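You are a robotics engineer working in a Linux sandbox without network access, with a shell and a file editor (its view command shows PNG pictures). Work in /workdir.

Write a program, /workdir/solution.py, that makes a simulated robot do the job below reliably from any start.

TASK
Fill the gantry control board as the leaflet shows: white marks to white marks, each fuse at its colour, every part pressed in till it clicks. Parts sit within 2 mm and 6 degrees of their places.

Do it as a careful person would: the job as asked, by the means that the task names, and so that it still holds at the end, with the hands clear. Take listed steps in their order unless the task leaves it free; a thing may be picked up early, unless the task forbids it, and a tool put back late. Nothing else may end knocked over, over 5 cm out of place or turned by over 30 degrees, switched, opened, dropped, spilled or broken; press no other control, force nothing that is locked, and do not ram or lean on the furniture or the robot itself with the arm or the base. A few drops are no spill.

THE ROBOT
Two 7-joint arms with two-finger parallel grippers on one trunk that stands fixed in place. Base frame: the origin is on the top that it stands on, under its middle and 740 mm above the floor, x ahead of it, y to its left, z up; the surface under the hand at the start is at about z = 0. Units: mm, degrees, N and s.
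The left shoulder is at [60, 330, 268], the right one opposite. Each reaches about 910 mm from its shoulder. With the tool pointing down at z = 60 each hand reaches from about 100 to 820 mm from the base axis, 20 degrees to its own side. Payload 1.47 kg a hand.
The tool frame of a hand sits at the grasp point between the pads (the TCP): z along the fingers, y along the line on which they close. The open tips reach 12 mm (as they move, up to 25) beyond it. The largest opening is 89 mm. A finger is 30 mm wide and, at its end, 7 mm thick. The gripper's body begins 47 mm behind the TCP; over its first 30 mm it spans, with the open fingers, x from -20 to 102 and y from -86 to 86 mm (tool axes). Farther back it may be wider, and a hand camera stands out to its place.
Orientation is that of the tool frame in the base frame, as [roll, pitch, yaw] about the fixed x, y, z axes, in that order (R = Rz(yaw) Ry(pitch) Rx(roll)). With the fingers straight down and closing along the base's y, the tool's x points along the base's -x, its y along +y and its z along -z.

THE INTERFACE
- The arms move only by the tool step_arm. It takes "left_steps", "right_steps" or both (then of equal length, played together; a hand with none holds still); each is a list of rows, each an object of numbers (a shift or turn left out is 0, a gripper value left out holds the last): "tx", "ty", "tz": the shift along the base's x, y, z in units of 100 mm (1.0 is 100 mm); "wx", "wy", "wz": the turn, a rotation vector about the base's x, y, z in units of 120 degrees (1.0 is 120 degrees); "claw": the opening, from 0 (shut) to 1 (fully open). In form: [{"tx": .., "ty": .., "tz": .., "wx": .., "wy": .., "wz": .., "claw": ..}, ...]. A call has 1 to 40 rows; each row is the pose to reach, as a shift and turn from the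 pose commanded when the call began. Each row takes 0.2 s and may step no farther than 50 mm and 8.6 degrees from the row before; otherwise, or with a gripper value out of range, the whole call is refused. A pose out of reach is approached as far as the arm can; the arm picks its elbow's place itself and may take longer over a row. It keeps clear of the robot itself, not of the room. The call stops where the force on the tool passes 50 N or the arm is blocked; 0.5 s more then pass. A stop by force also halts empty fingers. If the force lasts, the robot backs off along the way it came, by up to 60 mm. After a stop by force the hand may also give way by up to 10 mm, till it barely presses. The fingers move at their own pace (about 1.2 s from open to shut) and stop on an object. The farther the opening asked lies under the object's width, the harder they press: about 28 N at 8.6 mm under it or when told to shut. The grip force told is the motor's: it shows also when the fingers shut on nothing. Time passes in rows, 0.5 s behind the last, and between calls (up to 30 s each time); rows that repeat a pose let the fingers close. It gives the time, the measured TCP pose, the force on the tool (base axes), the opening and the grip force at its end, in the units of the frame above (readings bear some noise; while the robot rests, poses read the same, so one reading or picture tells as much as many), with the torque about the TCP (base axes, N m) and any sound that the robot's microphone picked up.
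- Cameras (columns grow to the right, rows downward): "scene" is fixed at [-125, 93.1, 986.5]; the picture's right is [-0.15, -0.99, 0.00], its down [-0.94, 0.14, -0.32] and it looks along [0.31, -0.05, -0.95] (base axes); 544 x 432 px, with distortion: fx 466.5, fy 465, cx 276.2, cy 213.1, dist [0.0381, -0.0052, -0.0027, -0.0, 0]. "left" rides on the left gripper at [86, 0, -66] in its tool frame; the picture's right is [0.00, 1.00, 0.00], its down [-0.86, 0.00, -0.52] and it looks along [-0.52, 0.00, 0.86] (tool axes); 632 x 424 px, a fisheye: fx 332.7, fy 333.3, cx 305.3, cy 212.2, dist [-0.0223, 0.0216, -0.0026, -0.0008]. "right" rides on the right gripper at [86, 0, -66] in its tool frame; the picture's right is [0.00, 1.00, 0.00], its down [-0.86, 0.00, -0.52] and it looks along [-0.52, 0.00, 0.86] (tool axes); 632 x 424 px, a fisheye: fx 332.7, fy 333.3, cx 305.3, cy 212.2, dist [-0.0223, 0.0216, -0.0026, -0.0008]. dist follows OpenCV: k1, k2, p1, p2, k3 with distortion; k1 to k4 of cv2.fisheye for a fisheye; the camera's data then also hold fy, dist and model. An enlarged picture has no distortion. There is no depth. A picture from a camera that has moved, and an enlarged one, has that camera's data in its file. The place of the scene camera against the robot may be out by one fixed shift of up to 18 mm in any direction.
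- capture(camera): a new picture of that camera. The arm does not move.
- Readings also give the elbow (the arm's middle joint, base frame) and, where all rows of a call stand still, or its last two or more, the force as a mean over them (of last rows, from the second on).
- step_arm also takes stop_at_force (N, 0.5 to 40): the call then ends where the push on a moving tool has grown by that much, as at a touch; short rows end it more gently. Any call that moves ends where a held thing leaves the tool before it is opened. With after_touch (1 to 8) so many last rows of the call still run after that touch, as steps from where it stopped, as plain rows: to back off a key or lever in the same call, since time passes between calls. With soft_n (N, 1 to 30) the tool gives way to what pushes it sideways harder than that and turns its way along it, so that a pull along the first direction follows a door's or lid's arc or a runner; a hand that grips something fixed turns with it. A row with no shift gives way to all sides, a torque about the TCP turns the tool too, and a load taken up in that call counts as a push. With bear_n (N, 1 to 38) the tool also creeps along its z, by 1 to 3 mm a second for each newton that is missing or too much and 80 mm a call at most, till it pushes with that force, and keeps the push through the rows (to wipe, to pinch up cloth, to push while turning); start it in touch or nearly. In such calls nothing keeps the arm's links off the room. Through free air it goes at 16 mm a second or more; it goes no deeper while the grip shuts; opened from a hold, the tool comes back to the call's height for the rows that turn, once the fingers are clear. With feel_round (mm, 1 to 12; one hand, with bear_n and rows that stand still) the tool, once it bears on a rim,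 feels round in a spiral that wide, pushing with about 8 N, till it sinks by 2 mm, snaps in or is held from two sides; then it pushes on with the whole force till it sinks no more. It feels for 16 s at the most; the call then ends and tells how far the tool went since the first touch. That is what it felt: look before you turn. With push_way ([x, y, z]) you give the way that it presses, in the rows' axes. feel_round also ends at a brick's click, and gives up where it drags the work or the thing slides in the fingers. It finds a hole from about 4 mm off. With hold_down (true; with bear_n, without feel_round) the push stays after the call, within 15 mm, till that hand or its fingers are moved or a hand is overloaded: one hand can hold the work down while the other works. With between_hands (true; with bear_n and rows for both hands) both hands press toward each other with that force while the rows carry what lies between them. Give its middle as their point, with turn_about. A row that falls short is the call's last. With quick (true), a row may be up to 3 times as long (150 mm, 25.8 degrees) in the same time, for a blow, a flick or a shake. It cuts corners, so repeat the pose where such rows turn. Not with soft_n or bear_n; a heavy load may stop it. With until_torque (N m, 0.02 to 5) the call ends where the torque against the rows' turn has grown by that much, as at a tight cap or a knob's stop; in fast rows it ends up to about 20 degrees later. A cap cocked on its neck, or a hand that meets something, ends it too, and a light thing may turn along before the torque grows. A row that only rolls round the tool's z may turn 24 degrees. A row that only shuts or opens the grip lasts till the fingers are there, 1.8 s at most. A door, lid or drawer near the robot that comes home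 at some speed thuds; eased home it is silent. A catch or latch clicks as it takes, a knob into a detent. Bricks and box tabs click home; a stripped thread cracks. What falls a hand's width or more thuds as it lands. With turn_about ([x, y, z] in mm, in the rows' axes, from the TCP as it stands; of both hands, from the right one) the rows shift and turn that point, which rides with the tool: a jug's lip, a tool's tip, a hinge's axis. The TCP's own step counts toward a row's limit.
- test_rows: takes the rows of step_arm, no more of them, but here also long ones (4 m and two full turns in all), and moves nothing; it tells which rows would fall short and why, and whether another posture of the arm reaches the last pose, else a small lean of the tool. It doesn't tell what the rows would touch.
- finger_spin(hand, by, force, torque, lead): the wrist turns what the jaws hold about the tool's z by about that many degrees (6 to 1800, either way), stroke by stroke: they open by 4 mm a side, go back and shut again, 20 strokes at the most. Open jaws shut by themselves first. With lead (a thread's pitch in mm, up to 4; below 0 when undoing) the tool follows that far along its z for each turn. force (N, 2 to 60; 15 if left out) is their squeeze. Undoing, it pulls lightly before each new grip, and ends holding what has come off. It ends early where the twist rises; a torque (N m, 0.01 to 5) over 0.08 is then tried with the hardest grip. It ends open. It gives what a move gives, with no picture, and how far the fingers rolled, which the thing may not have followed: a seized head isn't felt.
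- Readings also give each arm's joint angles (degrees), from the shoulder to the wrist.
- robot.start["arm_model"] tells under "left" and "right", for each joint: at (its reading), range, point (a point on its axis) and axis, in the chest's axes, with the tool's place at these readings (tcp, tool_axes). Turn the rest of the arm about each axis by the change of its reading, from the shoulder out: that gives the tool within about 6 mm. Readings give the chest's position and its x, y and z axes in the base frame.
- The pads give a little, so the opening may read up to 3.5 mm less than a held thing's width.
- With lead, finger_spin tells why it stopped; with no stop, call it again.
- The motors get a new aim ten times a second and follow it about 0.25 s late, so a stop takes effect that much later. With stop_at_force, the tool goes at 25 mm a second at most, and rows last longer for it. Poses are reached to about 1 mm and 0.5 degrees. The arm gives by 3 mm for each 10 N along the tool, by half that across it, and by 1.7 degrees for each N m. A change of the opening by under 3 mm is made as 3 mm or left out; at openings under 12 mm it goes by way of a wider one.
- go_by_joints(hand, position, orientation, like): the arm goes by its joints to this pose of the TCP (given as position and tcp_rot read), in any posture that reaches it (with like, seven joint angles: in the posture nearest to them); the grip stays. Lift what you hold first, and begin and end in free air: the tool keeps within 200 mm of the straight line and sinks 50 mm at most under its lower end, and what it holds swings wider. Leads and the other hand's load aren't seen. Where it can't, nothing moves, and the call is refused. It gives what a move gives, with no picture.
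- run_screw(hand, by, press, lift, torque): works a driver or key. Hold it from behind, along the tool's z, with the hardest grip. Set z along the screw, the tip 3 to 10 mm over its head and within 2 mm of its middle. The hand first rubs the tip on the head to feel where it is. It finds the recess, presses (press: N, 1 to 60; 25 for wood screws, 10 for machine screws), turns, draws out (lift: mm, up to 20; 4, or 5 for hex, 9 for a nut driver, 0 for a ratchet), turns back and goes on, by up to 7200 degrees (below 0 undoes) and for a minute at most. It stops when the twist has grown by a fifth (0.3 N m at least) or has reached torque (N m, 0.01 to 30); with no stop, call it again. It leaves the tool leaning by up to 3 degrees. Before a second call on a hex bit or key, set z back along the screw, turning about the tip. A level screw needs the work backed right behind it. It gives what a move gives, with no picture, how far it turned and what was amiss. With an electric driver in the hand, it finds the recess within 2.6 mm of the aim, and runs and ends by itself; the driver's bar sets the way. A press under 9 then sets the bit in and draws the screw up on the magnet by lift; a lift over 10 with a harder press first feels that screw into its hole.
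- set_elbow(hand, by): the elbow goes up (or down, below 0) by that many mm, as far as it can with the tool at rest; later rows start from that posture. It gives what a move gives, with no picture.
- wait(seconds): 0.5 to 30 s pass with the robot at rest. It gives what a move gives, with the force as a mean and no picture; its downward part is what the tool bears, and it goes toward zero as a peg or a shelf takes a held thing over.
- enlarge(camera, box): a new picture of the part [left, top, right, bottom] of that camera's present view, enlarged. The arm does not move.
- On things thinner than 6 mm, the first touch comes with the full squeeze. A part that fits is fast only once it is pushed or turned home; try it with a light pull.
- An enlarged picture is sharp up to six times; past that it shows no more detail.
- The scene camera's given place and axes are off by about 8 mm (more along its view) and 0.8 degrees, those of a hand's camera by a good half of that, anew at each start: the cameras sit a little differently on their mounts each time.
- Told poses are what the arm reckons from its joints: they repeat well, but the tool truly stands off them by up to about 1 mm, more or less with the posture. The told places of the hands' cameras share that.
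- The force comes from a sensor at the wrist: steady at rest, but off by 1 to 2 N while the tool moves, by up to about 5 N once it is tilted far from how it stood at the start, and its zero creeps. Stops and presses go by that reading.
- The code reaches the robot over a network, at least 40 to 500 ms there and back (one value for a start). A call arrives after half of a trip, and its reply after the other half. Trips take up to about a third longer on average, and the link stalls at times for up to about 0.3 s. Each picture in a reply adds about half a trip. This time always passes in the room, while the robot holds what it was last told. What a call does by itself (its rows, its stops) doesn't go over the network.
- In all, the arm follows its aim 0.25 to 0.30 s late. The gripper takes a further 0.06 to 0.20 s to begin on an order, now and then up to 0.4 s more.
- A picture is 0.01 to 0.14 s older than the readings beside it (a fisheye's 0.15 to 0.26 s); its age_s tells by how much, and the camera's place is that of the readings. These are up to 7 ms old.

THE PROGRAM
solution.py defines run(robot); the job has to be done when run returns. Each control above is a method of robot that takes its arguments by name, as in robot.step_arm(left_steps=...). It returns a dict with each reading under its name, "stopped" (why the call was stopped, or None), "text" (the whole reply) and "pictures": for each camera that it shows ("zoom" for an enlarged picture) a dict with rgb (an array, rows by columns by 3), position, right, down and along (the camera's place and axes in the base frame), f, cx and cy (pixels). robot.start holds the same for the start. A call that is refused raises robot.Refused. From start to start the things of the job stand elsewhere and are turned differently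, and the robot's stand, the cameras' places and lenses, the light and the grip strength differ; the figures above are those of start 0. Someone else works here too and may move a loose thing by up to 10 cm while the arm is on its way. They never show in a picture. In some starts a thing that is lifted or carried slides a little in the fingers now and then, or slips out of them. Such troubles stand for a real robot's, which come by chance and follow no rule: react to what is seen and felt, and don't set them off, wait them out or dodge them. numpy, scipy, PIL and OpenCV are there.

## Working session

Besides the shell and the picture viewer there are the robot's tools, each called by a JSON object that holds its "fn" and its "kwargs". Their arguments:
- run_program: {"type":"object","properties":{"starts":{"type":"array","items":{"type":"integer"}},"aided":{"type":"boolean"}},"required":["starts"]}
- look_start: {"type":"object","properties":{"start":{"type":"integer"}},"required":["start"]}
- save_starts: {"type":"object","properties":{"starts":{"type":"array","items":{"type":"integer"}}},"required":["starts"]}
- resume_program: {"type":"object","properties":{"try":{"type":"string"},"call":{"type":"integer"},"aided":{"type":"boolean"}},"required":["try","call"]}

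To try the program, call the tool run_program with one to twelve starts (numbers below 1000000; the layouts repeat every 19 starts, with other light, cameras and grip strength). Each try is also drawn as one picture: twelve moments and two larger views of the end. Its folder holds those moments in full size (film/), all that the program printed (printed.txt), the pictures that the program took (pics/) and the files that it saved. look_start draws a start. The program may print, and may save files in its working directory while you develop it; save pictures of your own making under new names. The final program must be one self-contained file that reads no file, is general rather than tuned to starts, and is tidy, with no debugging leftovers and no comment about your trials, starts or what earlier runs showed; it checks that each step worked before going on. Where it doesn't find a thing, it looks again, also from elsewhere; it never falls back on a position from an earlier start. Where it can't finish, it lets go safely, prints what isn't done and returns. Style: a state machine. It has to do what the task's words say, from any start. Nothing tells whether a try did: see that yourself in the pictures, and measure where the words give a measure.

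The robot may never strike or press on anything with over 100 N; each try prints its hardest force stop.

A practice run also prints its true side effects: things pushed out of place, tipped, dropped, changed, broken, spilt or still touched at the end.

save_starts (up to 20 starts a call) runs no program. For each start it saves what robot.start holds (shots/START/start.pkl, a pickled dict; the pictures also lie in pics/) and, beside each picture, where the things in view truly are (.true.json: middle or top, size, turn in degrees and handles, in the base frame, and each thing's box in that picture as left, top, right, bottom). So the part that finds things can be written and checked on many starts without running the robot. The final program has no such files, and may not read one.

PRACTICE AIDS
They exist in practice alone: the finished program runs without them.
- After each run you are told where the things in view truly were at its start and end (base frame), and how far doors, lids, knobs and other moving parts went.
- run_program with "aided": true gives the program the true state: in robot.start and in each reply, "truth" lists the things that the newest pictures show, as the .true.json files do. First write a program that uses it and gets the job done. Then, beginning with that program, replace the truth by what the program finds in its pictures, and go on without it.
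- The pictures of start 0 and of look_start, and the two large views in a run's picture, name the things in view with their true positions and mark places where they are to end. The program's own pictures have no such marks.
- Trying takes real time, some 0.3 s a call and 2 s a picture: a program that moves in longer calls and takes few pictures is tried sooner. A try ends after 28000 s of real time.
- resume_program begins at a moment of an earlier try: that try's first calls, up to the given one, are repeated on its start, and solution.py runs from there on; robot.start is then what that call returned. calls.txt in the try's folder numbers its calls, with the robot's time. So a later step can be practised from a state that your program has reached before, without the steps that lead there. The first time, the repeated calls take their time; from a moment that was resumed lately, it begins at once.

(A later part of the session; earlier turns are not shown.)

View /workdir/viz/a.png

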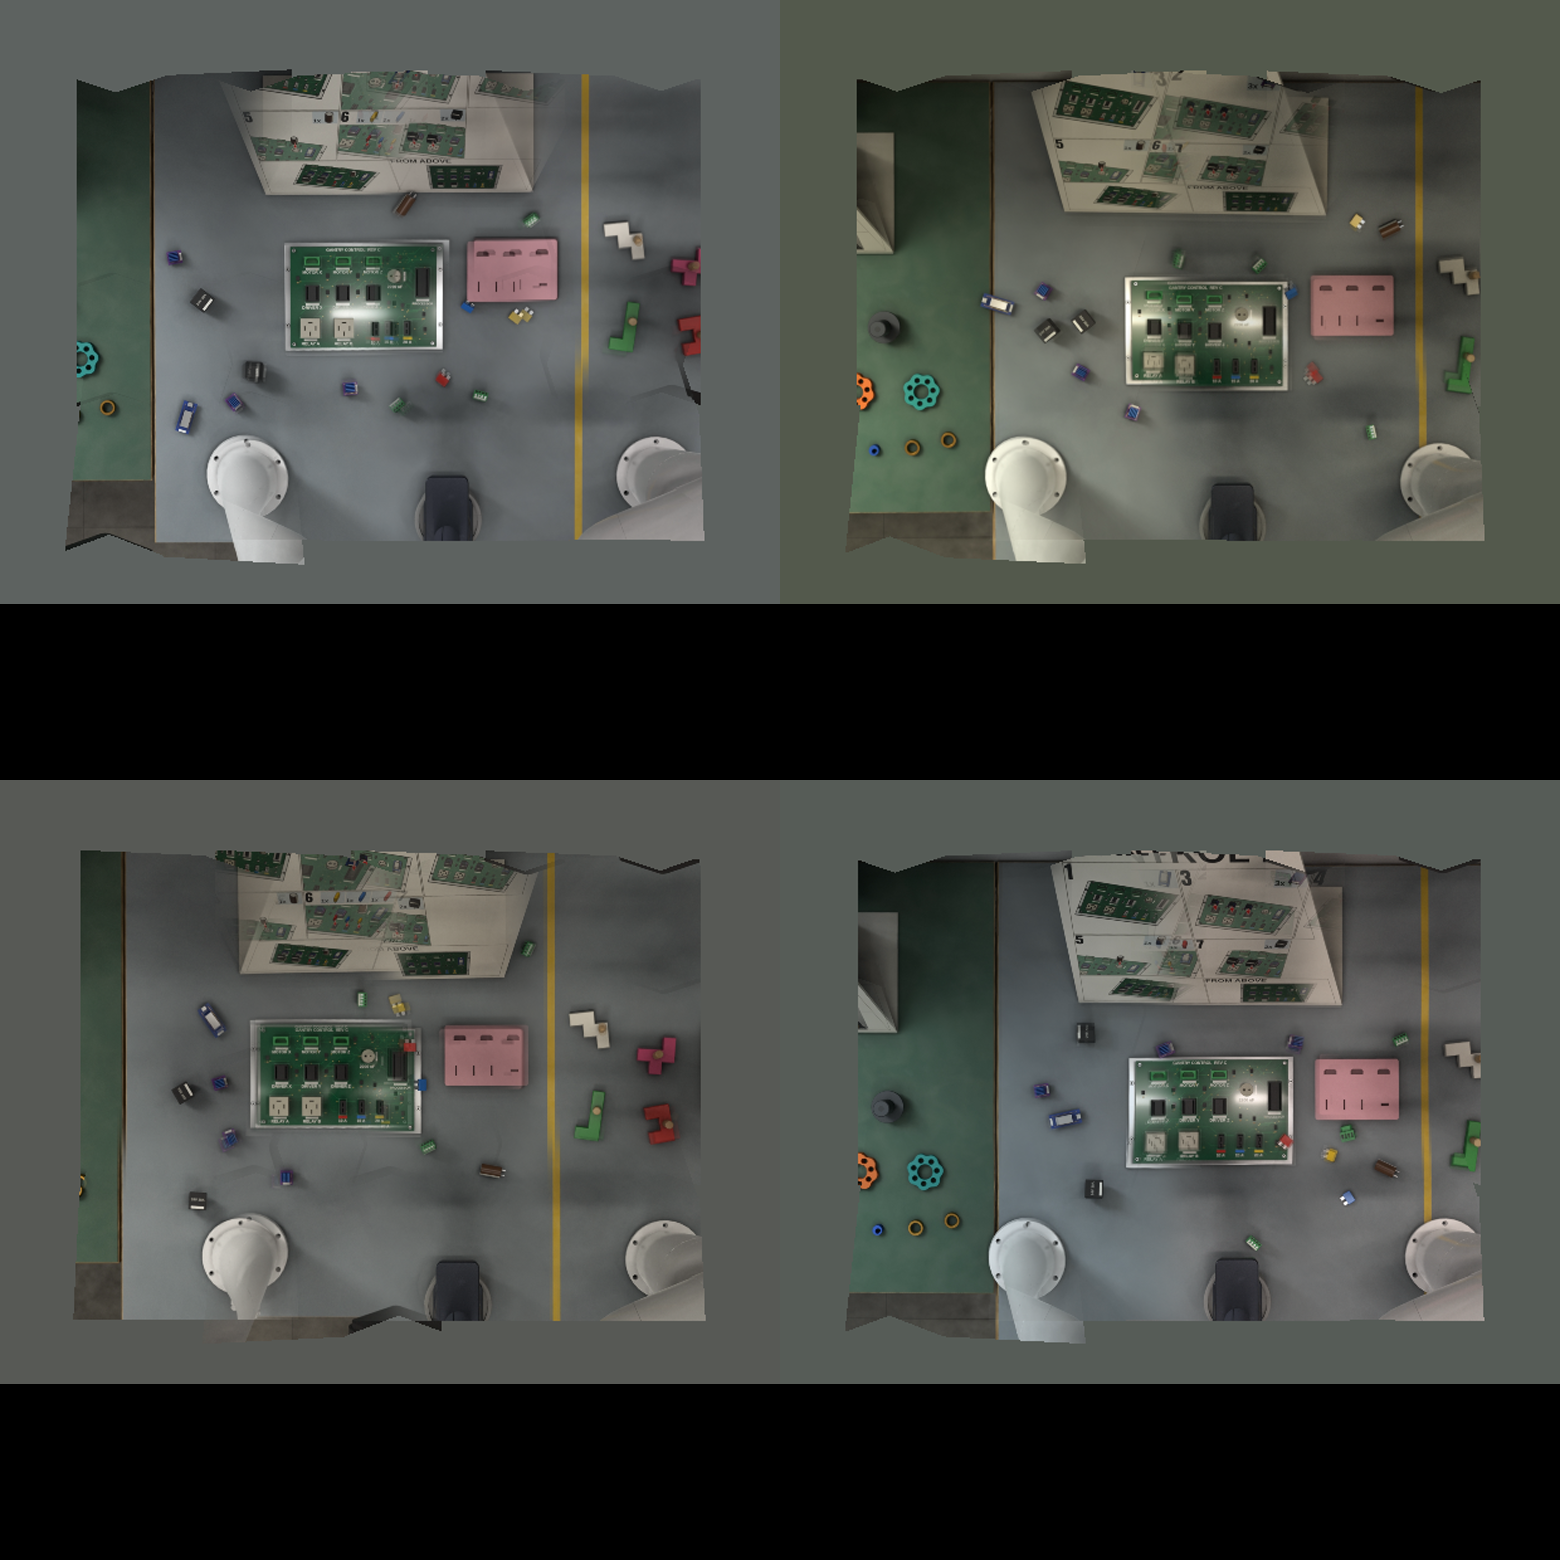

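```bash
cd /workdir && wc -l src/*.py && cat src/a_geometry.py src/b_shape.py src/c_kit.py
```

```text
   107 src/a_geometry.py
   176 src/b_shape.py
   185 src/c_kit.py
   154 src/d_vision.py
   123 src/e_body.py
   154 src/f_rig.py
   269 src/g_bench.py
   404 src/h_finding.py
   142 src/i_scout.py
   252 src/j_grasp.py
   246 src/k_hands.py
   229 src/l_job.py
  2441 total
"""Fill the gantry control board as its leaflet shows.

Parts are found by colour and measured by fitting their shapes to the edges in
the hand cameras' pictures. A part that lies on its side is passed from hand to
hand, so that every part goes into its socket from straight above. Lengths are
in mm, angles in degrees unless a name says otherwise, poses are 4 x 4 matrices.
"""
import itertools
import warnings
from dataclasses import dataclass, field, replace
from functools import lru_cache, partial

import cv2
import numpy as np
from scipy.optimize import least_squares
from scipy.sparse.csgraph import dijkstra
from scipy.spatial.transform import Rotation

X, Y, Z = np.eye(3)


# ---------------------------------------------------------------- geometry

def unit(v):
    v = np.asarray(v, float)
    return v / np.maximum(np.linalg.norm(v, axis=-1, keepdims=True), 1e-12)


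def norm(v):
    return float(np.linalg.norm(v))


def frame(rotation=None, position=(0, 0, 0)):
    pose = np.eye(4)
    if rotation is not None:
        pose[:3, :3] = rotation
    pose[:3, 3] = position
    return pose


def shift(x=0.0, y=0.0, z=0.0):
    return frame(None, (x, y, z))


def turn(axis, degrees):
    return frame(cv2.Rodrigues(unit(axis) * np.radians(degrees))[0])


def axes(x, z, position=(0, 0, 0)):
    """The pose with this z axis and its x axis as near to x as can be."""
    z = unit(z)
    y = unit(np.cross(z, x))
    return frame(np.column_stack([np.cross(y, z), y, z]), position)


def inverse(pose):
    return frame(pose[:3, :3].T, -pose[:3, :3].T @ pose[:3, 3])


def apply(pose, points):
    return np.asarray(points, float) @ pose[:3, :3].T + pose[:3, 3]


def squared_up(matrix):
    left, _, right = np.linalg.svd(matrix)
    return left @ right


def twist(step):
    """A pose from three shifts and a rotation vector in degrees."""
    return frame(cv2.Rodrigues(np.radians(step[3:6]))[0], step[:3])


def untwist(pose):
    return np.r_[pose[:3, 3], Rotation.from_matrix(pose[:3, :3]).as_rotvec(degrees=True)]


def gap(a, b):
    """How far two poses are apart, in mm and in degrees."""
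    step = untwist(inverse(a) @ b)
    return norm(step[:3]), norm(step[3:])


def moved(pose, by):
    """The pose shifted along the base's axes."""
    return frame(None, by) @ pose


def placed(pose, position):
    return frame(pose[:3, :3], position)


def heading(v):
    return float(np.degrees(np.arctan2(v[1], v[0])))


def level(degrees):
    return np.array([np.cos(np.radians(degrees)), np.sin(np.radians(degrees)), 0.0])


def lean(v):
    """The angle between a direction and straight up."""
    return float(np.degrees(np.arccos(np.clip(unit(v)[2], -1, 1))))


def wrap(degrees):
    return (degrees + 180.0) % 360.0 - 180.0


# ------------------------------------------------------------------ shapes

SHARP, SMOOTH, PAINT, BRIGHT, DARK = range(5)

# Colours as they show beside a table top of even grey.
PALETTE = {'table': (120, 120, 120), 'white': (215, 210, 195), 'metal': (180, 176, 168), 'pins': (120, 112, 90),
           'black': (50, 50, 48), 'navy': (45, 58, 125), 'shadow': (14, 24, 56), 'purple': (88, 45, 115),
           'green': (55, 135, 70), 'laminate': (35, 95, 55), 'brown': (105, 64, 38), 'pink': (210, 135, 150),
           'yellow': (205, 170, 45), 'blue': (50, 100, 185), 'red': (190, 45, 42), 'print': (95, 94, 90)}


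def about(width, middle=0.0):
    return middle - width / 2, middle + width / 2


def block(x, y, z):
    """A box as one row: its middle, its half sizes and its nine axis figures."""
    spans = np.array([x, y, z], float)
    return np.r_[spans.mean(1), np.ptp(spans, axis=1) / 2, np.eye(3).ravel()]


def posed(pose, boxes):
    boxes = np.atleast_2d(boxes)
    return np.c_[apply(pose, boxes[:, :3]), boxes[:, 3:6], (pose[:3, :3] @ boxes[:, 6:].reshape(-1, 3, 3)).reshape(-1, 9)]


def box_gaps(first, second):
    """The distance, at least, between each pair of boxes; below 0 where they overlap."""
    a, b = first[:, 6:].reshape(-1, 1, 3, 3), second[:, 6:].reshape(1, -1, 3, 3)
    half_a, half_b = first[:, None, 3:6], second[None, :, 3:6]
    rotation = a.transpose(0, 1, 3, 2) @ b
    size = np.abs(rotation)
    offset = ((second[None, :, :3] - first[:, None, :3])[..., None, :] @ a)[..., 0, :]
    along_a = np.abs(offset) - half_a - (size * half_b[..., None, :]).sum(-1)
    along_b = np.abs((offset[..., None] * rotation).sum(-2)) - half_b - (size * half_a[..., None]).sum(-2)
    p, q = [1, 2, 0], [2, 0, 1]
    across = (np.abs(offset[..., q, None] * rotation[..., p, :] - offset[..., p, None] * rotation[..., q, :])
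              - half_a[..., p, None] * size[..., q, :] - half_a[..., q, None] * size[..., p, :]
              - half_b[..., None, p] * size[..., q] - half_b[..., None, q] * size[..., p])
    length = np.sqrt(np.maximum(1 - rotation ** 2, 1e-9))
    across = np.where(length > 0.05, across / length, -np.inf).max((-1, -2))
    apart = [np.where(g.max(-1) > 0, np.linalg.norm(np.maximum(g, 0), axis=-1), g.max(-1)) for g in (along_a, along_b)]
    return np.maximum(np.maximum(*apart), across)


def point_gaps(points, boxes):
    """The distance of each point from each box."""
    local = ((points[:, None] - boxes[None, :, :3])[..., None, :] @ boxes[:, 6:].reshape(-1, 3, 3))[..., 0, :]
    return np.linalg.norm(np.maximum(np.abs(local) - boxes[:, 3:6], 0), axis=-1)


class Shape:
    """Convex solids with flat marks on them, and sample points along their edges."""

    def __init__(self):
        self.lines, self.faces, self.solids, self.corners, self.bumps = [], [], [], [], []

    def prism(self, colour, outline, bottom, top, radius=0.0, smooth=False, foot=True):
        """An upright solid on a counter-clockwise outline. Its edges are rounded by radius; a smooth
        solid has a sharp foot, and upright edges that show only in its silhouette."""
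        outline = np.asarray(outline, float)
        low = np.c_[outline, np.full(len(outline), bottom)]
        high = np.c_[outline, np.full(len(outline), top)]
        walls = unit(np.cross(np.roll(low, -1, 0) - low, Z))
        faces, lower_radius = [(high, Z, colour), (low, -Z, colour)], 0.0 if smooth else radius
        for i, wall in enumerate(walls):
            j = (i + 1) % len(walls)
            self.lines.append((high[i], high[j], wall, Z, radius, SHARP))
            self.lines.append((low[i], high[i] - smooth * radius * Z, wall, walls[i - 1], lower_radius,
                               SMOOTH if smooth else SHARP))
            if foot:
                self.lines.append((low[i], low[j], wall, -Z, lower_radius, SHARP))
            faces.append((np.array([low[i], low[j], high[j], high[i]]), wall, colour))
        self.faces.append(faces)
        limits = np.r_[(walls * low).sum(1), top - smooth * radius, -bottom]
        self.solids.append((np.vstack([walls, Z, -Z]), limits - 0.45 * lower_radius))
        self.corners.append(np.vstack([low, high]))
        return self

    def box(self, colour, x, y, z, **options):
        return self.prism(colour, [(x[0], y[0]), (x[1], y[0]), (x[1], y[1]), (x[0], y[1])], *z, **options)

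    def bump(self, x, y, z):
        """A box that is in the fingers' way but has no clear edges."""
        self.bumps.append(block(x, y, z))
        return self

    def cylinder(self, colour, size, z, at=(0, 0), sides=24, **options):
        outline = [size / 2 * level(a)[:2] + at for a in np.arange(sides) * 360 / sides]
        return self.prism(colour, outline, *z, smooth=True, **options)

    def patch(self, colour, corners, normal, outlined=(0, 1, 2, 3)):
        """A flat mark on a face of the solid that was added last."""
        corners = np.asarray(corners, float)
        kind = {'white': BRIGHT, 'black': DARK, 'shadow': DARK}.get(colour, PAINT)
        for i in outlined:
            a, b = corners[i], corners[(i + 1) % len(corners)]
            out = unit(np.cross(b - a, normal))
            self.lines.append((a, b, normal, out * np.sign(out @ (a - corners.mean(0))), 0.0, kind))
        self.faces[-1].append((corners, normal, colour))
        return self

    def mark(self, colour, x, y, z, facing=1, **options):
        """A rectangular mark; one of x, y and z is a number, the others are spans."""
        spans = [x, y, z]
        flat = next(i for i in range(3) if np.isscalar(spans[i]))
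        a, b = (i for i in range(3) if i != flat)
        corners = np.full((4, 3), float(spans[flat]))
        corners[:, a] = np.array(spans[a])[[0, 1, 1, 0]]
        corners[:, b] = np.array(spans[b])[[0, 0, 1, 1]]
        return self.patch(colour, corners, facing * np.eye(3)[flat], **options)

    def finish(self, spacing=1.0):
        """Lay out the sample points and the tables that the other methods use."""
        a, b, first, second, radius, kind = (np.array(column) for column in zip(*self.lines))
        count = np.maximum(1, (np.linalg.norm(b - a, axis=1) / spacing - 0.7).astype(int))
        self.line = np.repeat(np.arange(len(a)), count)
        self.share = np.concatenate([(np.arange(n) + 1.0) / (n + 1) for n in count])
        self.points = a[self.line] + (b - a)[self.line] * self.share[:, None]
        self.tangent = unit(b - a)[self.line]
        self.first, self.second = first[self.line], second[self.line]
        self.radius, self.kind = radius[self.line], kind[self.line]
        self.normals = np.vstack([normals for normals, _ in self.solids])
        self.offsets = np.concatenate([offsets for _, offsets in self.solids])
        self.starts = np.cumsum([0] + [len(offsets) for _, offsets in self.solids[:-1]])
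        self.boxes = np.array([block(*zip(c.min(0), c.max(0))) for c in self.corners] + self.bumps)
        self.hull = np.vstack(self.corners)
        self.low, self.high = self.hull.min(0), self.hull.max(0)
        self.middle, self.span = (self.low + self.high) / 2, norm(self.high - self.low) / 2
        faces = [(solid, *face) for solid, faces in enumerate(self.faces) for face in faces]
        self.face_solid = np.array([face[0] for face in faces])
        self.face_corners = np.vstack([face[1] for face in faces])
        self.face_starts = np.cumsum([0] + [len(face[1]) for face in faces])
        self.face_normals = np.array([face[2] for face in faces])
        self.face_colours = np.array([PALETTE[face[3]] for face in faces], float)
        return self

    def hides(self, points, eye):
        """Which of these points the solids hide from an eye (all in the shape's frame)."""
        rays = eye - points
        distance = np.linalg.norm(rays, axis=1, keepdims=True)
        depth = (self.offsets - 0.05 - points @ self.normals.T).astype(np.float32)
        slope = (rays / distance @ self.normals.T).astype(np.float32)
        slope[np.abs(slope) < 1e-6] = 1e-6
        reach = depth / slope
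        enter = np.maximum.reduceat(np.where(slope < 0, reach, 0), self.starts, axis=1)
        leave = np.minimum.reduceat(np.where(slope > 0, reach, np.inf), self.starts, axis=1)
        return (np.maximum(enter, 0) + 0.1 < np.minimum(leave, distance)).any(1)

    def edges_from(self, eye):
        """The edge samples that show from an eye: their numbers, places and weights."""
        rays = unit(eye - self.points)
        first, second = (self.first * rays).sum(1), (self.second * rays).sum(1)
        outline = (first > 0) != (second > 0)
        crease = (first > 0.1) & (second > 0.1) & (self.kind == SHARP)
        index = np.flatnonzero(np.where(self.kind >= PAINT, first > 0.2, outline | crease))
        corner = (self.first + self.second)[index]
        side = unit(np.cross(self.tangent[index], rays[index]))
        side *= np.sign((side * corner).sum(1))[:, None]
        side[crease[index]] = unit(corner[crease[index]])
        points = self.points[index] + self.radius[index, None] * (side - corner)
        weight = np.where(crease[index], np.where(self.radius[index] > 0, 0.15, 0.5), 1.0)
        free = ~self.hides(points, eye)
        return index[free], points[free], weight[free]

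    def paint(self, canvas, pixels, eye, values):
        """Draw the faces that turn toward an eye (in the shape's frame), given their corners' pixels."""
        pixels = np.round(16 * np.clip(pixels, -3000, 3000)).astype(np.int32)
        front = ((eye - self.face_corners[self.face_starts[:-1]]) * self.face_normals).sum(1) > 0
        away = np.abs(eye[2] - self.boxes[:, 2]) + 0.01 * np.linalg.norm(eye - self.boxes[:, :3], axis=1)
        order = np.argsort(-away[self.face_solid], kind='stable')
        for i in order[front[order]]:
            cv2.fillConvexPoly(canvas, pixels[self.face_starts[i]:self.face_starts[i + 1]], values[i], cv2.LINE_8, 4)
        return canvas


# ----------------------------------------------------------------- the kit
# A part's frame has its origin where it bears on its socket and, once it is
# seated, the board's axes. The board's frame lies on the table under its middle.

@dataclass(frozen=True)
class Hold:
    """Two opposite faces to grip: the axis across them, how far apart they are,
    their middle and their half sizes. A spare hold only serves to move the part."""
    axis: int
    width: float
    middle: tuple
    half: tuple
    spare: bool = False

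    @property
    def points(self):
        grid = np.array(list(itertools.product(np.linspace(-0.92, 0.92, 12), repeat=2)))
        return self.middle + np.insert(grid, self.axis, 0, axis=1) * self.half

    @property
    def area(self):
        return 4 * np.delete(self.half, self.axis).prod()


@dataclass(eq=False)
class Kind:
    name: str
    shape: Shape
    colours: tuple
    holds: list
    rests: list
    grip_depth: float
    turns: tuple = (0,)
    round: bool = False


def processor_kind():
    shape = Shape().box('navy', about(50), about(22.1), (2.5, 4)).mark('white', (-24.35, -20.85), about(11.8), 4)
    for y in (-7.65, 7.65):
        shape.mark('pins', about(39), about(1, y), 4, outlined=()).bump(about(39), about(1, y), (4, 5.3))
    shape.box('metal', about(26, -1), about(12), (4, 12.9), radius=0.5)
    shape.box('metal', (18.4, 24.7), about(7.7), (4, 7.6), radius=0.8)
    for y in (-7.65, 7.65):
        shape.box('pins', about(39), about(0.7, y), (-6, 0))
    holds = [Hold(1, 12, (-1, 0, 8.5), (13, 0, 4.4)), Hold(0, 26, (-1, 0, 10.5), (0, 6, 2.4), True),
             Hold(1, 22.1, (0, 0, 2), (25, 0, 2), True), Hold(0, 50, (0, 0, 2), (0, 11, 2), True),
             Hold(2, 18.9, (-1, 0, 3.45), (13, 6, 0), True)]
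    return Kind('processor', shape.finish(), ('navy',), holds, [Z], 6.8)


def driver_kind():
    shape = Shape().box('purple', about(23), about(20.2), (2.45, 4)).mark('white', (-10.7, -7.4), about(11.7), 4)
    for y in (-7.6, 7.6):
        shape.mark('pins', about(18.9), about(1, y), 4, outlined=()).bump(about(18.9), about(1, y), (4, 5.3))
    shape.box('blue', about(13.8, 1.5), about(12.25), (4, 6.5)).mark('shadow', about(13.8, 1.5), about(12), 6.5, outlined=())
    for y in (np.arange(5) - 2) * 2.77:
        shape.box('blue', about(13.8, 1.5), about(1.17, y), (6.5, 16.8), foot=False)
        for side in (-1, 1):
            if side * y < 5:
                shape.mark('shadow', about(13.8, 1.5), y + 0.585 * side, (6.5, 16.8), side, outlined=())
    for y in (-7.6, 7.6):
        shape.box('pins', about(18.9), about(0.7, y), (-6, 0))
    holds = [Hold(1, 12.25, (1.5, 0, 10.4), (6.9, 0, 6.4)), Hold(0, 13.8, (1.5, 0, 10.4), (0, 6.1, 6.4)),
             Hold(1, 20.2, (0, 0, 2), (11.5, 0, 2), True), Hold(0, 23, (0, 0, 2), (0, 10, 2), True),
             Hold(2, 22.8, (1.5, 0, 5.4), (6.9, 6.1, 0), True)]
    return Kind('driver', shape.finish(0.8), ('purple', 'blue'), holds, [Z], 10.0)


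def terminal_kind():
    shape = Shape().box('green', about(13), about(22), (0, 15.9), radius=0.7)
    shape.mark('white', (-5.87, -3.73), about(19.2), 15.9).mark('white', -6.5, about(19.2), (10.6, 15), -1)
    for y in (np.arange(4) - 1.5) * 5.08:
        shape.mark('black', (3.04, 5.6), about(3.75, y), 15.9).mark('black', 6.5, about(3.75, y), (4, 11.05))
        shape.patch('white', [1.72 * level(a) + (-1.5, y, 15.9) for a in range(0, 360, 45)], Z, outlined=range(8))
    shape.prism('green', [(-3.3, -9), (1, -9), (3.5, -6.5), (3.5, 6.5), (1, 9), (-3.3, 9)], -8, 0)
    holds = [Hold(1, 22, (0, 0, 8), (6.5, 0, 8)), Hold(0, 13, (0, 0, 8), (0, 11, 8)),
             Hold(2, 23.9, (0, 0, 3.95), (3.4, 9, 0), True)]
    return Kind('terminal block', shape.finish(0.8), ('green',), holds, [Z, X, -X], 11.0)


STRIPE = (-126, -54)


def capacitor_kind():
    shape = Shape().cylinder('brown', 18, (0, 32), sides=36, radius=1.8)
    stripe = [9.12 * level(a) for a in np.linspace(*STRIPE, 7)]
    for i, (a, b) in enumerate(zip(stripe, stripe[1:])):
        shape.patch('white', [a + 0.3 * Z, b + 0.3 * Z, b + 30.4 * Z, a + 30.4 * Z], unit(a + b),
                    outlined={0: (3,), 5: (1,)}.get(i, ()))
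    shape.patch('metal', [7.25 * level(a) + 32 * Z for a in range(0, 360, 12)], Z, outlined=range(30))
    shape.cylinder('metal', 3.0, (-7, 0), (0, 4), sides=8).cylinder('metal', 1.8, (-7, 0), (0, -4), sides=8)
    holds = [Hold(1, 18, (0, 0, 15.5), (3, 0, 15.5)), Hold(2, 39, (0, 0, 12.5), (4, 4, 0), True)]
    rests = [level(a) for a in range(0, 360, 45)]
    return Kind('capacitor', shape.finish(0.8), ('brown',), holds, rests, 17.0, round=True)


def fuse_kind(colour):
    shape = Shape().box(colour, about(19), about(5.4), (0, 12.9), radius=0.5)
    for x in (-4.75, 4.75):
        shape.box('metal', about(5.4, x), about(0.7), (-6.95, 0))
    holds = [Hold(0, 19, (0, 0, 6.5), (0, 2.7, 6.4)), Hold(1, 5.4, (0, 0, 6.5), (9.5, 0, 6.4)),
             Hold(2, 19.85, (0, 0, 3), (7.5, 2.7, 0), True)]
    return Kind(colour + ' fuse', shape.finish(0.6), (colour,), holds, [Y, X, -Z], 8.0, turns=(0, 180))


def relay_kind():
    shape = Shape().box('black', about(27), about(27), (0, 25), radius=1.2).mark('white', (-11.9, -8.1), about(20.2), 25)
    shape.mark('print', (0, 4), about(20), 25, outlined=())
    for y in (-8.45, 8.45):
        shape.box('pins', about(6.3), about(0.8, y), (-10, 0))
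    shape.box('pins', about(0.8, 8.45), about(6.3), (-10, 0)).box('pins', about(6.3, -8.5), about(0.8), (-10, 0))
    holds = [Hold(1, 27, (0, 0, 12.5), (13.5, 0, 12.5)), Hold(0, 27, (0, 0, 12.5), (0, 13.5, 12.5)),
             Hold(2, 35, (0, 0, 7.5), (9, 9, 0), True)]
    return Kind('relay', shape.finish(), ('black',), holds, [Z], 15.0)


PROCESSOR, DRIVER, TERMINAL, CAPACITOR, RELAY = (
    make() for make in (processor_kind, driver_kind, terminal_kind, capacitor_kind, relay_kind))
YELLOW_FUSE, BLUE_FUSE, RED_FUSE = (fuse_kind(colour) for colour in ('yellow', 'blue', 'red'))
KINDS = [PROCESSOR, DRIVER, TERMINAL, CAPACITOR, YELLOW_FUSE, BLUE_FUSE, RED_FUSE, RELAY]
BOARD_TOP = 12.0


@dataclass(eq=False)
class Socket:
    name: str
    kind: Kind
    place: tuple
    size: tuple
    colour: str
    mark: tuple

    @property
    def seat(self):
        return shift(*self.place, BOARD_TOP + self.size[2])


# In the order of the leaflet's steps. A mark is its colour, offset and size.
SOCKETS = [
    Socket('PROCESSOR', PROCESSOR, (22, -98), (46, 21, 8), 'black', ('white', (-27.6, 0), (3.55, 21.2))),
    *(Socket('DRIVER ' + name, DRIVER, (6, y), (25, 21, 8), 'black', ('white', (-17, 0), (3.55, 21.2)))
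      for name, y in zip('XYZ', (85, 37, -11))),
    *(Socket('MOTOR ' + name, TERMINAL, (56, y), (13, 24, 10), 'green', ('white', (-11, 0), (3.55, 21.2)))
      for name, y in zip('XYZ', (85, 37, -11))),
    Socket('2200 uF', CAPACITOR, (32, -54), (20.8, 20.8, 9), 'white', ('white', (0, -15), (14.4, 3.2))),
    *(Socket(name, kind, (-50, y), (22, 9, 8.6), 'black', (kind.colours[0], (-16.2, 0), (4.5, 14.2)))
      for name, kind, y in (('20 A', YELLOW_FUSE, -74), ('15 A', BLUE_FUSE, -44), ('10 A', RED_FUSE, -14))),
    *(Socket('RELAY ' + name, RELAY, (-48, y), (30, 30, 12), 'white', ('white', (-19.6, 0), (3.55, 21.2)))
      for name, y in zip('AB', (88, 36))),
]


def board_shape(spacing):
    shape = Shape().box('laminate', about(160), about(240), (BOARD_TOP - 1.6, BOARD_TOP + 0.25), foot=False)
    for socket in SOCKETS:
        colour, offset, size = socket.mark
        shape.mark(colour, *(about(s, p + o) for s, p, o in zip(size, socket.place, offset)), BOARD_TOP + 0.25)
    for socket in SOCKETS:
        (x, y), height = socket.place, (BOARD_TOP, BOARD_TOP + socket.size[2])
        if socket.kind.round:
            shape.cylinder(socket.colour, socket.size[0], height, (x, y), foot=False)
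        else:
            shape.box(socket.colour, about(socket.size[0], x), about(socket.size[1], y), height, foot=False)
    return shape.finish(spacing)


BOARD, COARSE_BOARD = board_shape(1.2), board_shape(3.0)
BOARD_BOXES = np.vstack([BOARD.boxes[1:], block(about(160), about(240), (0, BOARD_TOP)),
                         block(about(166), about(251), (0, 4.5)),
                         *(block(about(7, x), about(7, y), (0, 8)) for x in (-44, 44) for y in (-122.5, 122.5)),
                         *(block(about(6, x), about(6, y), (0, BOARD_TOP + 3)) for x in (-75, 75) for y in (-115, 115))])
# What the arms keep out of, measured from the board: the wall, and the work of others at both sides.
SURROUNDINGS = np.array([block((405, 600), about(3000), (0, 1500)),
                         block((150, 405), (390, 1500), (0, 270)), block((150, 405), (-1500, -480), (0, 270)),
                         block((-400, 150), (600, 1500), (0, 160)), block((-400, 150), (-1500, -600), (0, 160))])
HOLDER = Shape().box('pink', about(96), about(132), (0, 16), radius=0.6).finish(3.0)

# The leaflet's frame lies under the middle of its lower edge; the card leans back along x.
CARD_LEAN, CARD_SIZE = 30.0, (306.0, 420.0)
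CARD_IN_LEAFLET = turn(Y, CARD_LEAN - 90)
CARD = Shape().box('white', (0, CARD_SIZE[0]), about(CARD_SIZE[1]), (-2, 0)).finish(6.0)
LEAFLET_BOXES = np.vstack([posed(CARD_IN_LEAFLET, block((0, CARD_SIZE[0]), about(CARD_SIZE[1] + 4), (-90, 3))),
                           block((60, 195), about(CARD_SIZE[1] + 4), (0, 80))])
```

```bash
cd /workdir && cat src/d_vision.py src/e_body.py
```

```text
# ------------------------------------------------------------------ vision

class View:
    """An undistorted picture with its camera's pose in the base frame."""

    def __init__(self, picture, camera, blockers=()):
        self.rgb = picture['rgb']
        self.f, self.centre = picture['f'], np.array([picture['cx'], picture['cy']])
        self.camera = camera
        self.blockers = list(blockers)
        self.size = np.array(self.rgb.shape[1::-1])
        self.smooth = cv2.GaussianBlur(self.rgb.astype(np.float32), (0, 0), 0.8)

    @property
    def eye(self):
        return self.camera[:3, 3]

    def project(self, points):
        local = apply(inverse(self.camera), points)
        return self.f * local[..., :2] / np.maximum(local[..., 2:], 1e-3) + self.centre

    def rays(self, pixels):
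        flat = (np.asarray(pixels, float) - self.centre) / self.f
        return np.concatenate([flat, np.ones_like(flat[..., :1])], -1) @ self.camera[:3, :3].T

    def at_height(self, pixels, z):
        rays = self.rays(pixels)
        return self.eye + rays * (z - self.eye[2]) / np.minimum(rays[..., 2:], -1e-3)

    def scale(self, point):
        """Pixels for each mm at this point."""
        return self.f / max(apply(inverse(self.camera), point)[2], 1.0)

    def shows(self, points, margin=3):
        """Which points lie in the picture with nothing known in front of them."""
        pixels = self.project(points)
        seen = ((pixels > margin) & (pixels < self.size - 1 - margin)).all(1)
        for shape, pose in self.blockers:
            if seen.any():
                back = inverse(pose)
                seen[seen] = ~shape.hides(apply(back, points[seen]), apply(back, self.eye))
        return seen

    def outlines_before(self, point):
        """The pixels of the corners of each known solid that is nearer than a point."""
        ray, distance = unit(point - self.eye), norm(point - self.eye)
        for shape, pose in self.blockers:
            if norm(np.cross(apply(pose, shape.middle) - self.eye, ray)) < shape.span + 0.3 * distance:
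                for corners in (apply(pose, corners) for corners in shape.corners):
                    if norm(corners.mean(0) - self.eye) < distance and ((corners - self.eye) @ self.camera[:3, 2]).min() > 5:
                        yield self.project(corners)

    def sample(self, image, pixels):
        return cv2.remap(image, pixels.astype(np.float32), None, cv2.INTER_LINEAR,
                         borderMode=cv2.BORDER_REPLICATE)


def told_camera(picture):
    rotation = np.column_stack([picture['right'], picture['down'], picture['along']])
    return frame(squared_up(rotation), picture['position'])


class Edges:
    """A shape's edge samples in one view, each with the picture's edges that cross its normal."""

    def __init__(self, view, shape, pose, reach):
        index, points, weight = shape.edges_from(apply(inverse(pose), view.eye))
        seen = view.shows(apply(pose, points))
        self.view, self.index, self.points, self.weight = view, index[seen], points[seen], weight[seen]
        self.scale = view.scale(apply(pose, self.points.mean(0) if seen.any() else shape.middle))
        if not seen.any():
            return
        world = apply(pose, self.points)
        self.pixels = view.project(world)
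        along = unit(view.project(world + 0.1 * shape.tangent[self.index] @ pose[:3, :3].T) - self.pixels)
        self.normal = along[:, ::-1] * (1, -1)
        outward = view.project(world + 0.1 * shape.second[self.index] @ pose[:3, :3].T) - self.pixels
        self.normal *= np.where((self.normal * outward).sum(1) < 0, -1, 1)[:, None]
        half = int(np.ceil(reach * self.scale)) + 3
        steps = np.arange(-half, half + 1)
        line = self.pixels[:, None] + steps[:, None] * self.normal[:, None]
        profile = sum(view.sample(view.smooth, line + aside * along[:, None]) for aside in (-1.5, 0, 1.5)) / 3
        slope = (profile[:, 2:] - profile[:, :-2]) / 2
        strength = np.linalg.norm(slope, axis=2)
        kind, rising = shape.kind[self.index, None], slope.sum(2) > 0
        wrong_way = ((kind == BRIGHT) & rising) | ((kind == DARK) & ~rising)
        before, here, after = strength[:, :-2], strength[:, 1:-1], strength[:, 2:]
        peak = (here > before) & (here >= after) & (here > 2.0) & ~wrong_way[:, 1:-1]
        self.offsets = steps[2:-2] + 0.5 * (before - after) / np.minimum(before - 2 * here + after, -1e-6)
        relative = here / np.maximum((here * peak).max(1, keepdims=True), 1e-6)
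        self.quality = peak * np.minimum(here / 6.0, 1.0) * np.minimum(0.25 + 1.5 * relative, 1.0)

    def match(self, pose, width):
        """For each sample at this pose: how far off its best edge lies (mm), and that match's worth."""
        now = ((self.view.project(apply(pose, self.points)) - self.pixels) * self.normal).sum(1)
        error = (self.offsets - now[:, None]) / self.scale
        worth = self.quality / (1 + (error / max(width, 0.6 / self.scale)) ** 2) ** 2
        best = (np.arange(len(error)), worth.argmax(1))
        return error[best], worth[best]

    def slopes(self, pose):
        """How each sample moves along its normal (mm) with a twist of the shape in its own frame."""
        to_camera = inverse(self.view.camera) @ pose
        local = apply(to_camera, self.points)
        pull = np.c_[self.normal, -(self.normal * local[:, :2]).sum(1) / local[:, 2]]
        pull = (pull * self.view.f / local[:, 2:] / self.scale) @ to_camera[:3, :3]
        return np.c_[pull, np.radians(np.cross(self.points, pull))]


@dataclass
class Fit:
    pose: np.ndarray
    support: float


def fit_edges(views, shape, pose, stiffness, reaches=(2.5, 1.2, 0.5)):
    """Move a shape till its edges lie on those of the pictures. The
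    stiffness (6 x 6, in the shape's frame) ties it to its first pose."""
    anchor, support = pose, 0.0
    for reach in reaches:
        found = [edges for edges in (Edges(view, shape, pose, reach) for view in views) if len(edges.index)]
        if sum(len(edges.index) for edges in found) < 12:
            return Fit(pose, 0.0)
        for width in reach * np.array([0.8, 0.55, 0.4, 0.3]):
            information, push = np.zeros((6, 6)), np.zeros(6)
            for edges in found:
                error, worth = edges.match(pose, width)
                slopes = edges.slopes(pose)
                weighted = slopes.T * (worth * edges.weight / (0.1 + 0.6 * width) ** 2)
                seen, pull = weighted @ slopes, weighted @ error
                # A shape's apparent size tells its distance only roughly.
                doubt = np.r_[0.15 / shape.span * (shape.middle - apply(inverse(pose), edges.view.eye)), 0, 0, 0]
                tied = seen @ doubt
                information += seen - np.outer(tied, tied) / (1 + doubt @ tied)
                push += pull - tied * (doubt @ pull) / (1 + doubt @ tied)
            astray = untwist(inverse(anchor) @ pose)
            pose = pose @ twist(np.linalg.solve(information + stiffness, push - stiffness @ astray))
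        support = (sum(edges.match(pose, 0.45)[1] @ edges.weight for edges in found)
                   / sum(edges.weight.sum() for edges in found))
    return Fit(pose, support)


def turned_stiffness(stiffness, pose):
    """A stiffness as it is for a shape that has this pose in the stiffness's frame."""
    both = np.kron(np.eye(2), pose[:3, :3])
    return both.T @ stiffness @ both


def spring(shifts, turns, pose=np.eye(4)):
    """The stiffness that allows these shifts (mm) and turns (degrees), given along
    the axes of a frame in which the shape has this pose."""
    return turned_stiffness(np.diag(1.0 / np.r_[np.broadcast_to(shifts, 3), np.broadcast_to(turns, 3)] ** 2), pose)


# ------------------------------------------------------- the robot's body

HANDS = ('left', 'right')
OTHER = {'left': 'right', 'right': 'left'}
SIDE = {'left': 1.0, 'right': -1.0}
FULL_OPENING = 89.0
PAD_HALF_WIDTH, FINGER_THICKNESS = 15.0, 7.0
CAMERA_IN_TOOL = frame(np.column_stack([Y, unit((-0.855, 0, -0.519)), unit((-0.519, 0, 0.855))]), (86, 0, -66))
MAST = np.array([block((-110, 44), about(80), (0, 45)), block((-110, 48), about(48), (0, 100)),
                 block((-200, 0), about(48), (0, 1100))])
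TABLE = block((-300, 900), about(2000), (-100, 0))[None]


def tip_reach(opening):
    """How far the fingertips stand beyond the TCP."""
    return 25.1 - 50 + np.sqrt(50 ** 2 - ((opening - 22) / 2) ** 2)


def finger_boxes(narrow, wide):
    """The room that the fingers take between two openings, in the tool's frame."""
    tip, inner, outer = tip_reach(np.clip(22, narrow, wide)), narrow / 2, wide / 2
    spans = [(about(2 * PAD_HALF_WIDTH), FINGER_THICKNESS, (tip - 41, tip)), (about(17), 12.5, (tip - 36, tip - 4.5))]
    return np.array([block(x, (side * inner, side * (outer + thickness)), z)
                     for x, thickness, z in spans for side in (1, -1)])


def palm_boxes(opening):
    """The gripper above its fingers, with the camera and the wrist, in the tool's frame."""
    return np.array([block(about(28), about(opening + 36), (-48, tip_reach(opening) - 34)),
                     block(about(18), about(104 + 0.8 * opening), (-88, -24)),
                     block((-26, 33), about(104), (-100, -44)), block((-37, 37), about(104), (-150, -100)),
                     block((-58, -26), about(42), (-120, -75)), block((72, 110), about(46), (-100, -55)),
                     block((30, 85), about(14), (-128, -85))])


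def finger_shape(opening):
    """What the fingers hide from a camera."""
    shape = Shape()
    for box in np.vstack([finger_boxes(opening, opening), palm_boxes(opening)[1:3]]):
        shape.box('black', *zip(box[:3] - box[3:6] - 1.0, box[:3] + box[3:6] + 1.0))
    return shape.finish(1000.0)


class Arm:
    """The kinematics of one arm, and balls that stand for its links."""

    # Each ball: the joints before it, its place when all joints read 0 (from the
    # arm's foot, y toward the robot's middle) and its radius.
    BALLS = ([(0, (0, 0, z), 73 if z < 60 else 66) for z in (10, 45, 85, 125, 160, 195)]
             + [(1, (0, y, z), 66) for y, z in ((0, 230), (-5, 270), (35, 268))]
             + [(2, (0, 72, z), 56) for z in (262, 305, 350, 395)] + [(2, (0, 15, 430), 56)]
             + [(3, (10, 0, 495), 52), (3, (52, 0, 561), 58), (4, (45, 55, 561), 50), (4, (45, -55, 561), 50)]
             + [(4, (-25, 0, z), 48) for z in (640, 690, 740)]
             + [(5, (-25, 0, 790), 48), (5, (-25, 0, 845), 58), (5, (-25, 35, 900), 48), (5, (-25, -35, 900), 48)]
             + [(6, (-101, 0, z), 46) for z in (880, 920, 960, 1000)])

    def __init__(self, hand, start):
        model, chest = start['arm_model'][hand], np.array(start['chest position'])
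        self.limits = np.array(model['range'], float)
        self.points, self.axes = np.array(model['point']) + chest, unit(model['axis'])
        links = self.links(-np.array(model['at']))
        self.tool = links[7] @ frame(squared_up(np.array(model['tool_axes']).T), np.array(model['tcp']) + chest)
        self.points = np.array([apply(link, point) for link, point in zip(links, self.points)])
        self.axes = np.array([link[:3, :3] @ axis for link, axis in zip(links, self.axes)])
        self.foot, self.side = self.points[0] * (1, 1, 0), SIDE[hand]
        self.ball_links = np.array([ball[0] for ball in self.BALLS])
        self.ball_places = np.array([ball[1] for ball in self.BALLS]) * (1, -self.side, 1) + self.foot
        self.radii = np.array([ball[2] for ball in self.BALLS], float)

    def links(self, joints):
        links = [np.eye(4)]
        for point, axis, angle in zip(self.points, self.axes, np.radians(joints)):
            rotation = cv2.Rodrigues(axis * angle)[0]
            links.append(links[-1] @ frame(rotation, point - rotation @ point))
        return np.array(links)

    def pose(self, joints):
        return self.links(joints)[7] @ self.tool

    def balls(self, joints):
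        links = self.links(joints)[self.ball_links]
        return (links[:, :3, :3] @ self.ball_places[..., None])[..., 0] + links[:, :3, 3]

    def solve(self, pose, near=None):
        """Joint angles for a tool pose, well inside their limits, or None. Without
        angles to stay near, the elbow is up and the wrist as straight as it can be."""
        if near is not None:
            return self.settle(pose, np.array(near, float), False)
        wrist = pose[:3, 3] - 220 * pose[:3, 2] - self.foot
        far = norm(wrist[:2])
        joints = np.array([-self.side * heading(wrist), (far - 330) / 8, 0, np.clip(215 - far / 4.5, 60, 170), 0, 50, 0])
        flange = self.links(joints)[4][:3, :3].T @ pose[:3, 2]
        options = []
        for roll, bend in itertools.product(range(-120, 121, 30), range(-20, 141, 20)):
            trial = np.r_[0, 0, 0, 0, roll, bend]
            direction = turn(self.axes[4], roll)[:3, :3] @ turn(self.axes[5], bend)[:3, :3] @ self.tool[:3, 2]
            options.append((direction @ flange - abs(roll) / 3000, trial[4], trial[5]))
        joints[4:6] = max(options)[1:]
        rest = self.pose(joints)[:3, :3].T @ pose[:3, 0]
        joints[6] = heading(rest) * np.sign(self.axes[6] @ self.tool[:3, 2])
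        return self.settle(pose, joints, True)

    def settle(self, pose, joints, straighten):
        ease = np.array([1, 1, 0.5, 1, 0.8, 1, 1])
        for count in range(40):
            links = self.links(joints)
            now = links[7] @ self.tool
            error = np.r_[(pose - now)[:3, 3] / 300, cv2.Rodrigues(pose[:3, :3] @ now[:3, :3].T)[0].ravel()]
            shaping = straighten and count < 8
            if norm(error) < 1e-3 and not shaping:
                inside = (joints > self.limits[:, 0] + (6, 4, 6, 8, 6, 4, 8)) & (joints < self.limits[:, 1] - (6, 4, 6, 3, 6, 4, 8))
                return joints if inside.all() else None
            spin = (links[:7, :3, :3] @ self.axes[..., None])[..., 0]
            pivots = (links[:7, :3, :3] @ self.points[..., None])[..., 0] + links[:7, :3, 3]
            slopes = np.c_[np.cross(spin, now[:3, 3] - pivots) / 300, spin].T * ease
            wish = -np.radians(joints) * (0, 0, 0.8, 0, 0.05, 0, 0) * shaping
            step = wish + slopes.T @ np.linalg.solve(slopes @ slopes.T + 1e-4 * np.eye(6), error - slopes @ wish)
            joints = joints + np.degrees(ease * step * min(1.0, 0.5 / max(np.abs(step).max(), 1e-9)))
            if straighten:
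                joints[[0, 2, 4, 6]] = wrap(joints[[0, 2, 4, 6]])
        return None
```

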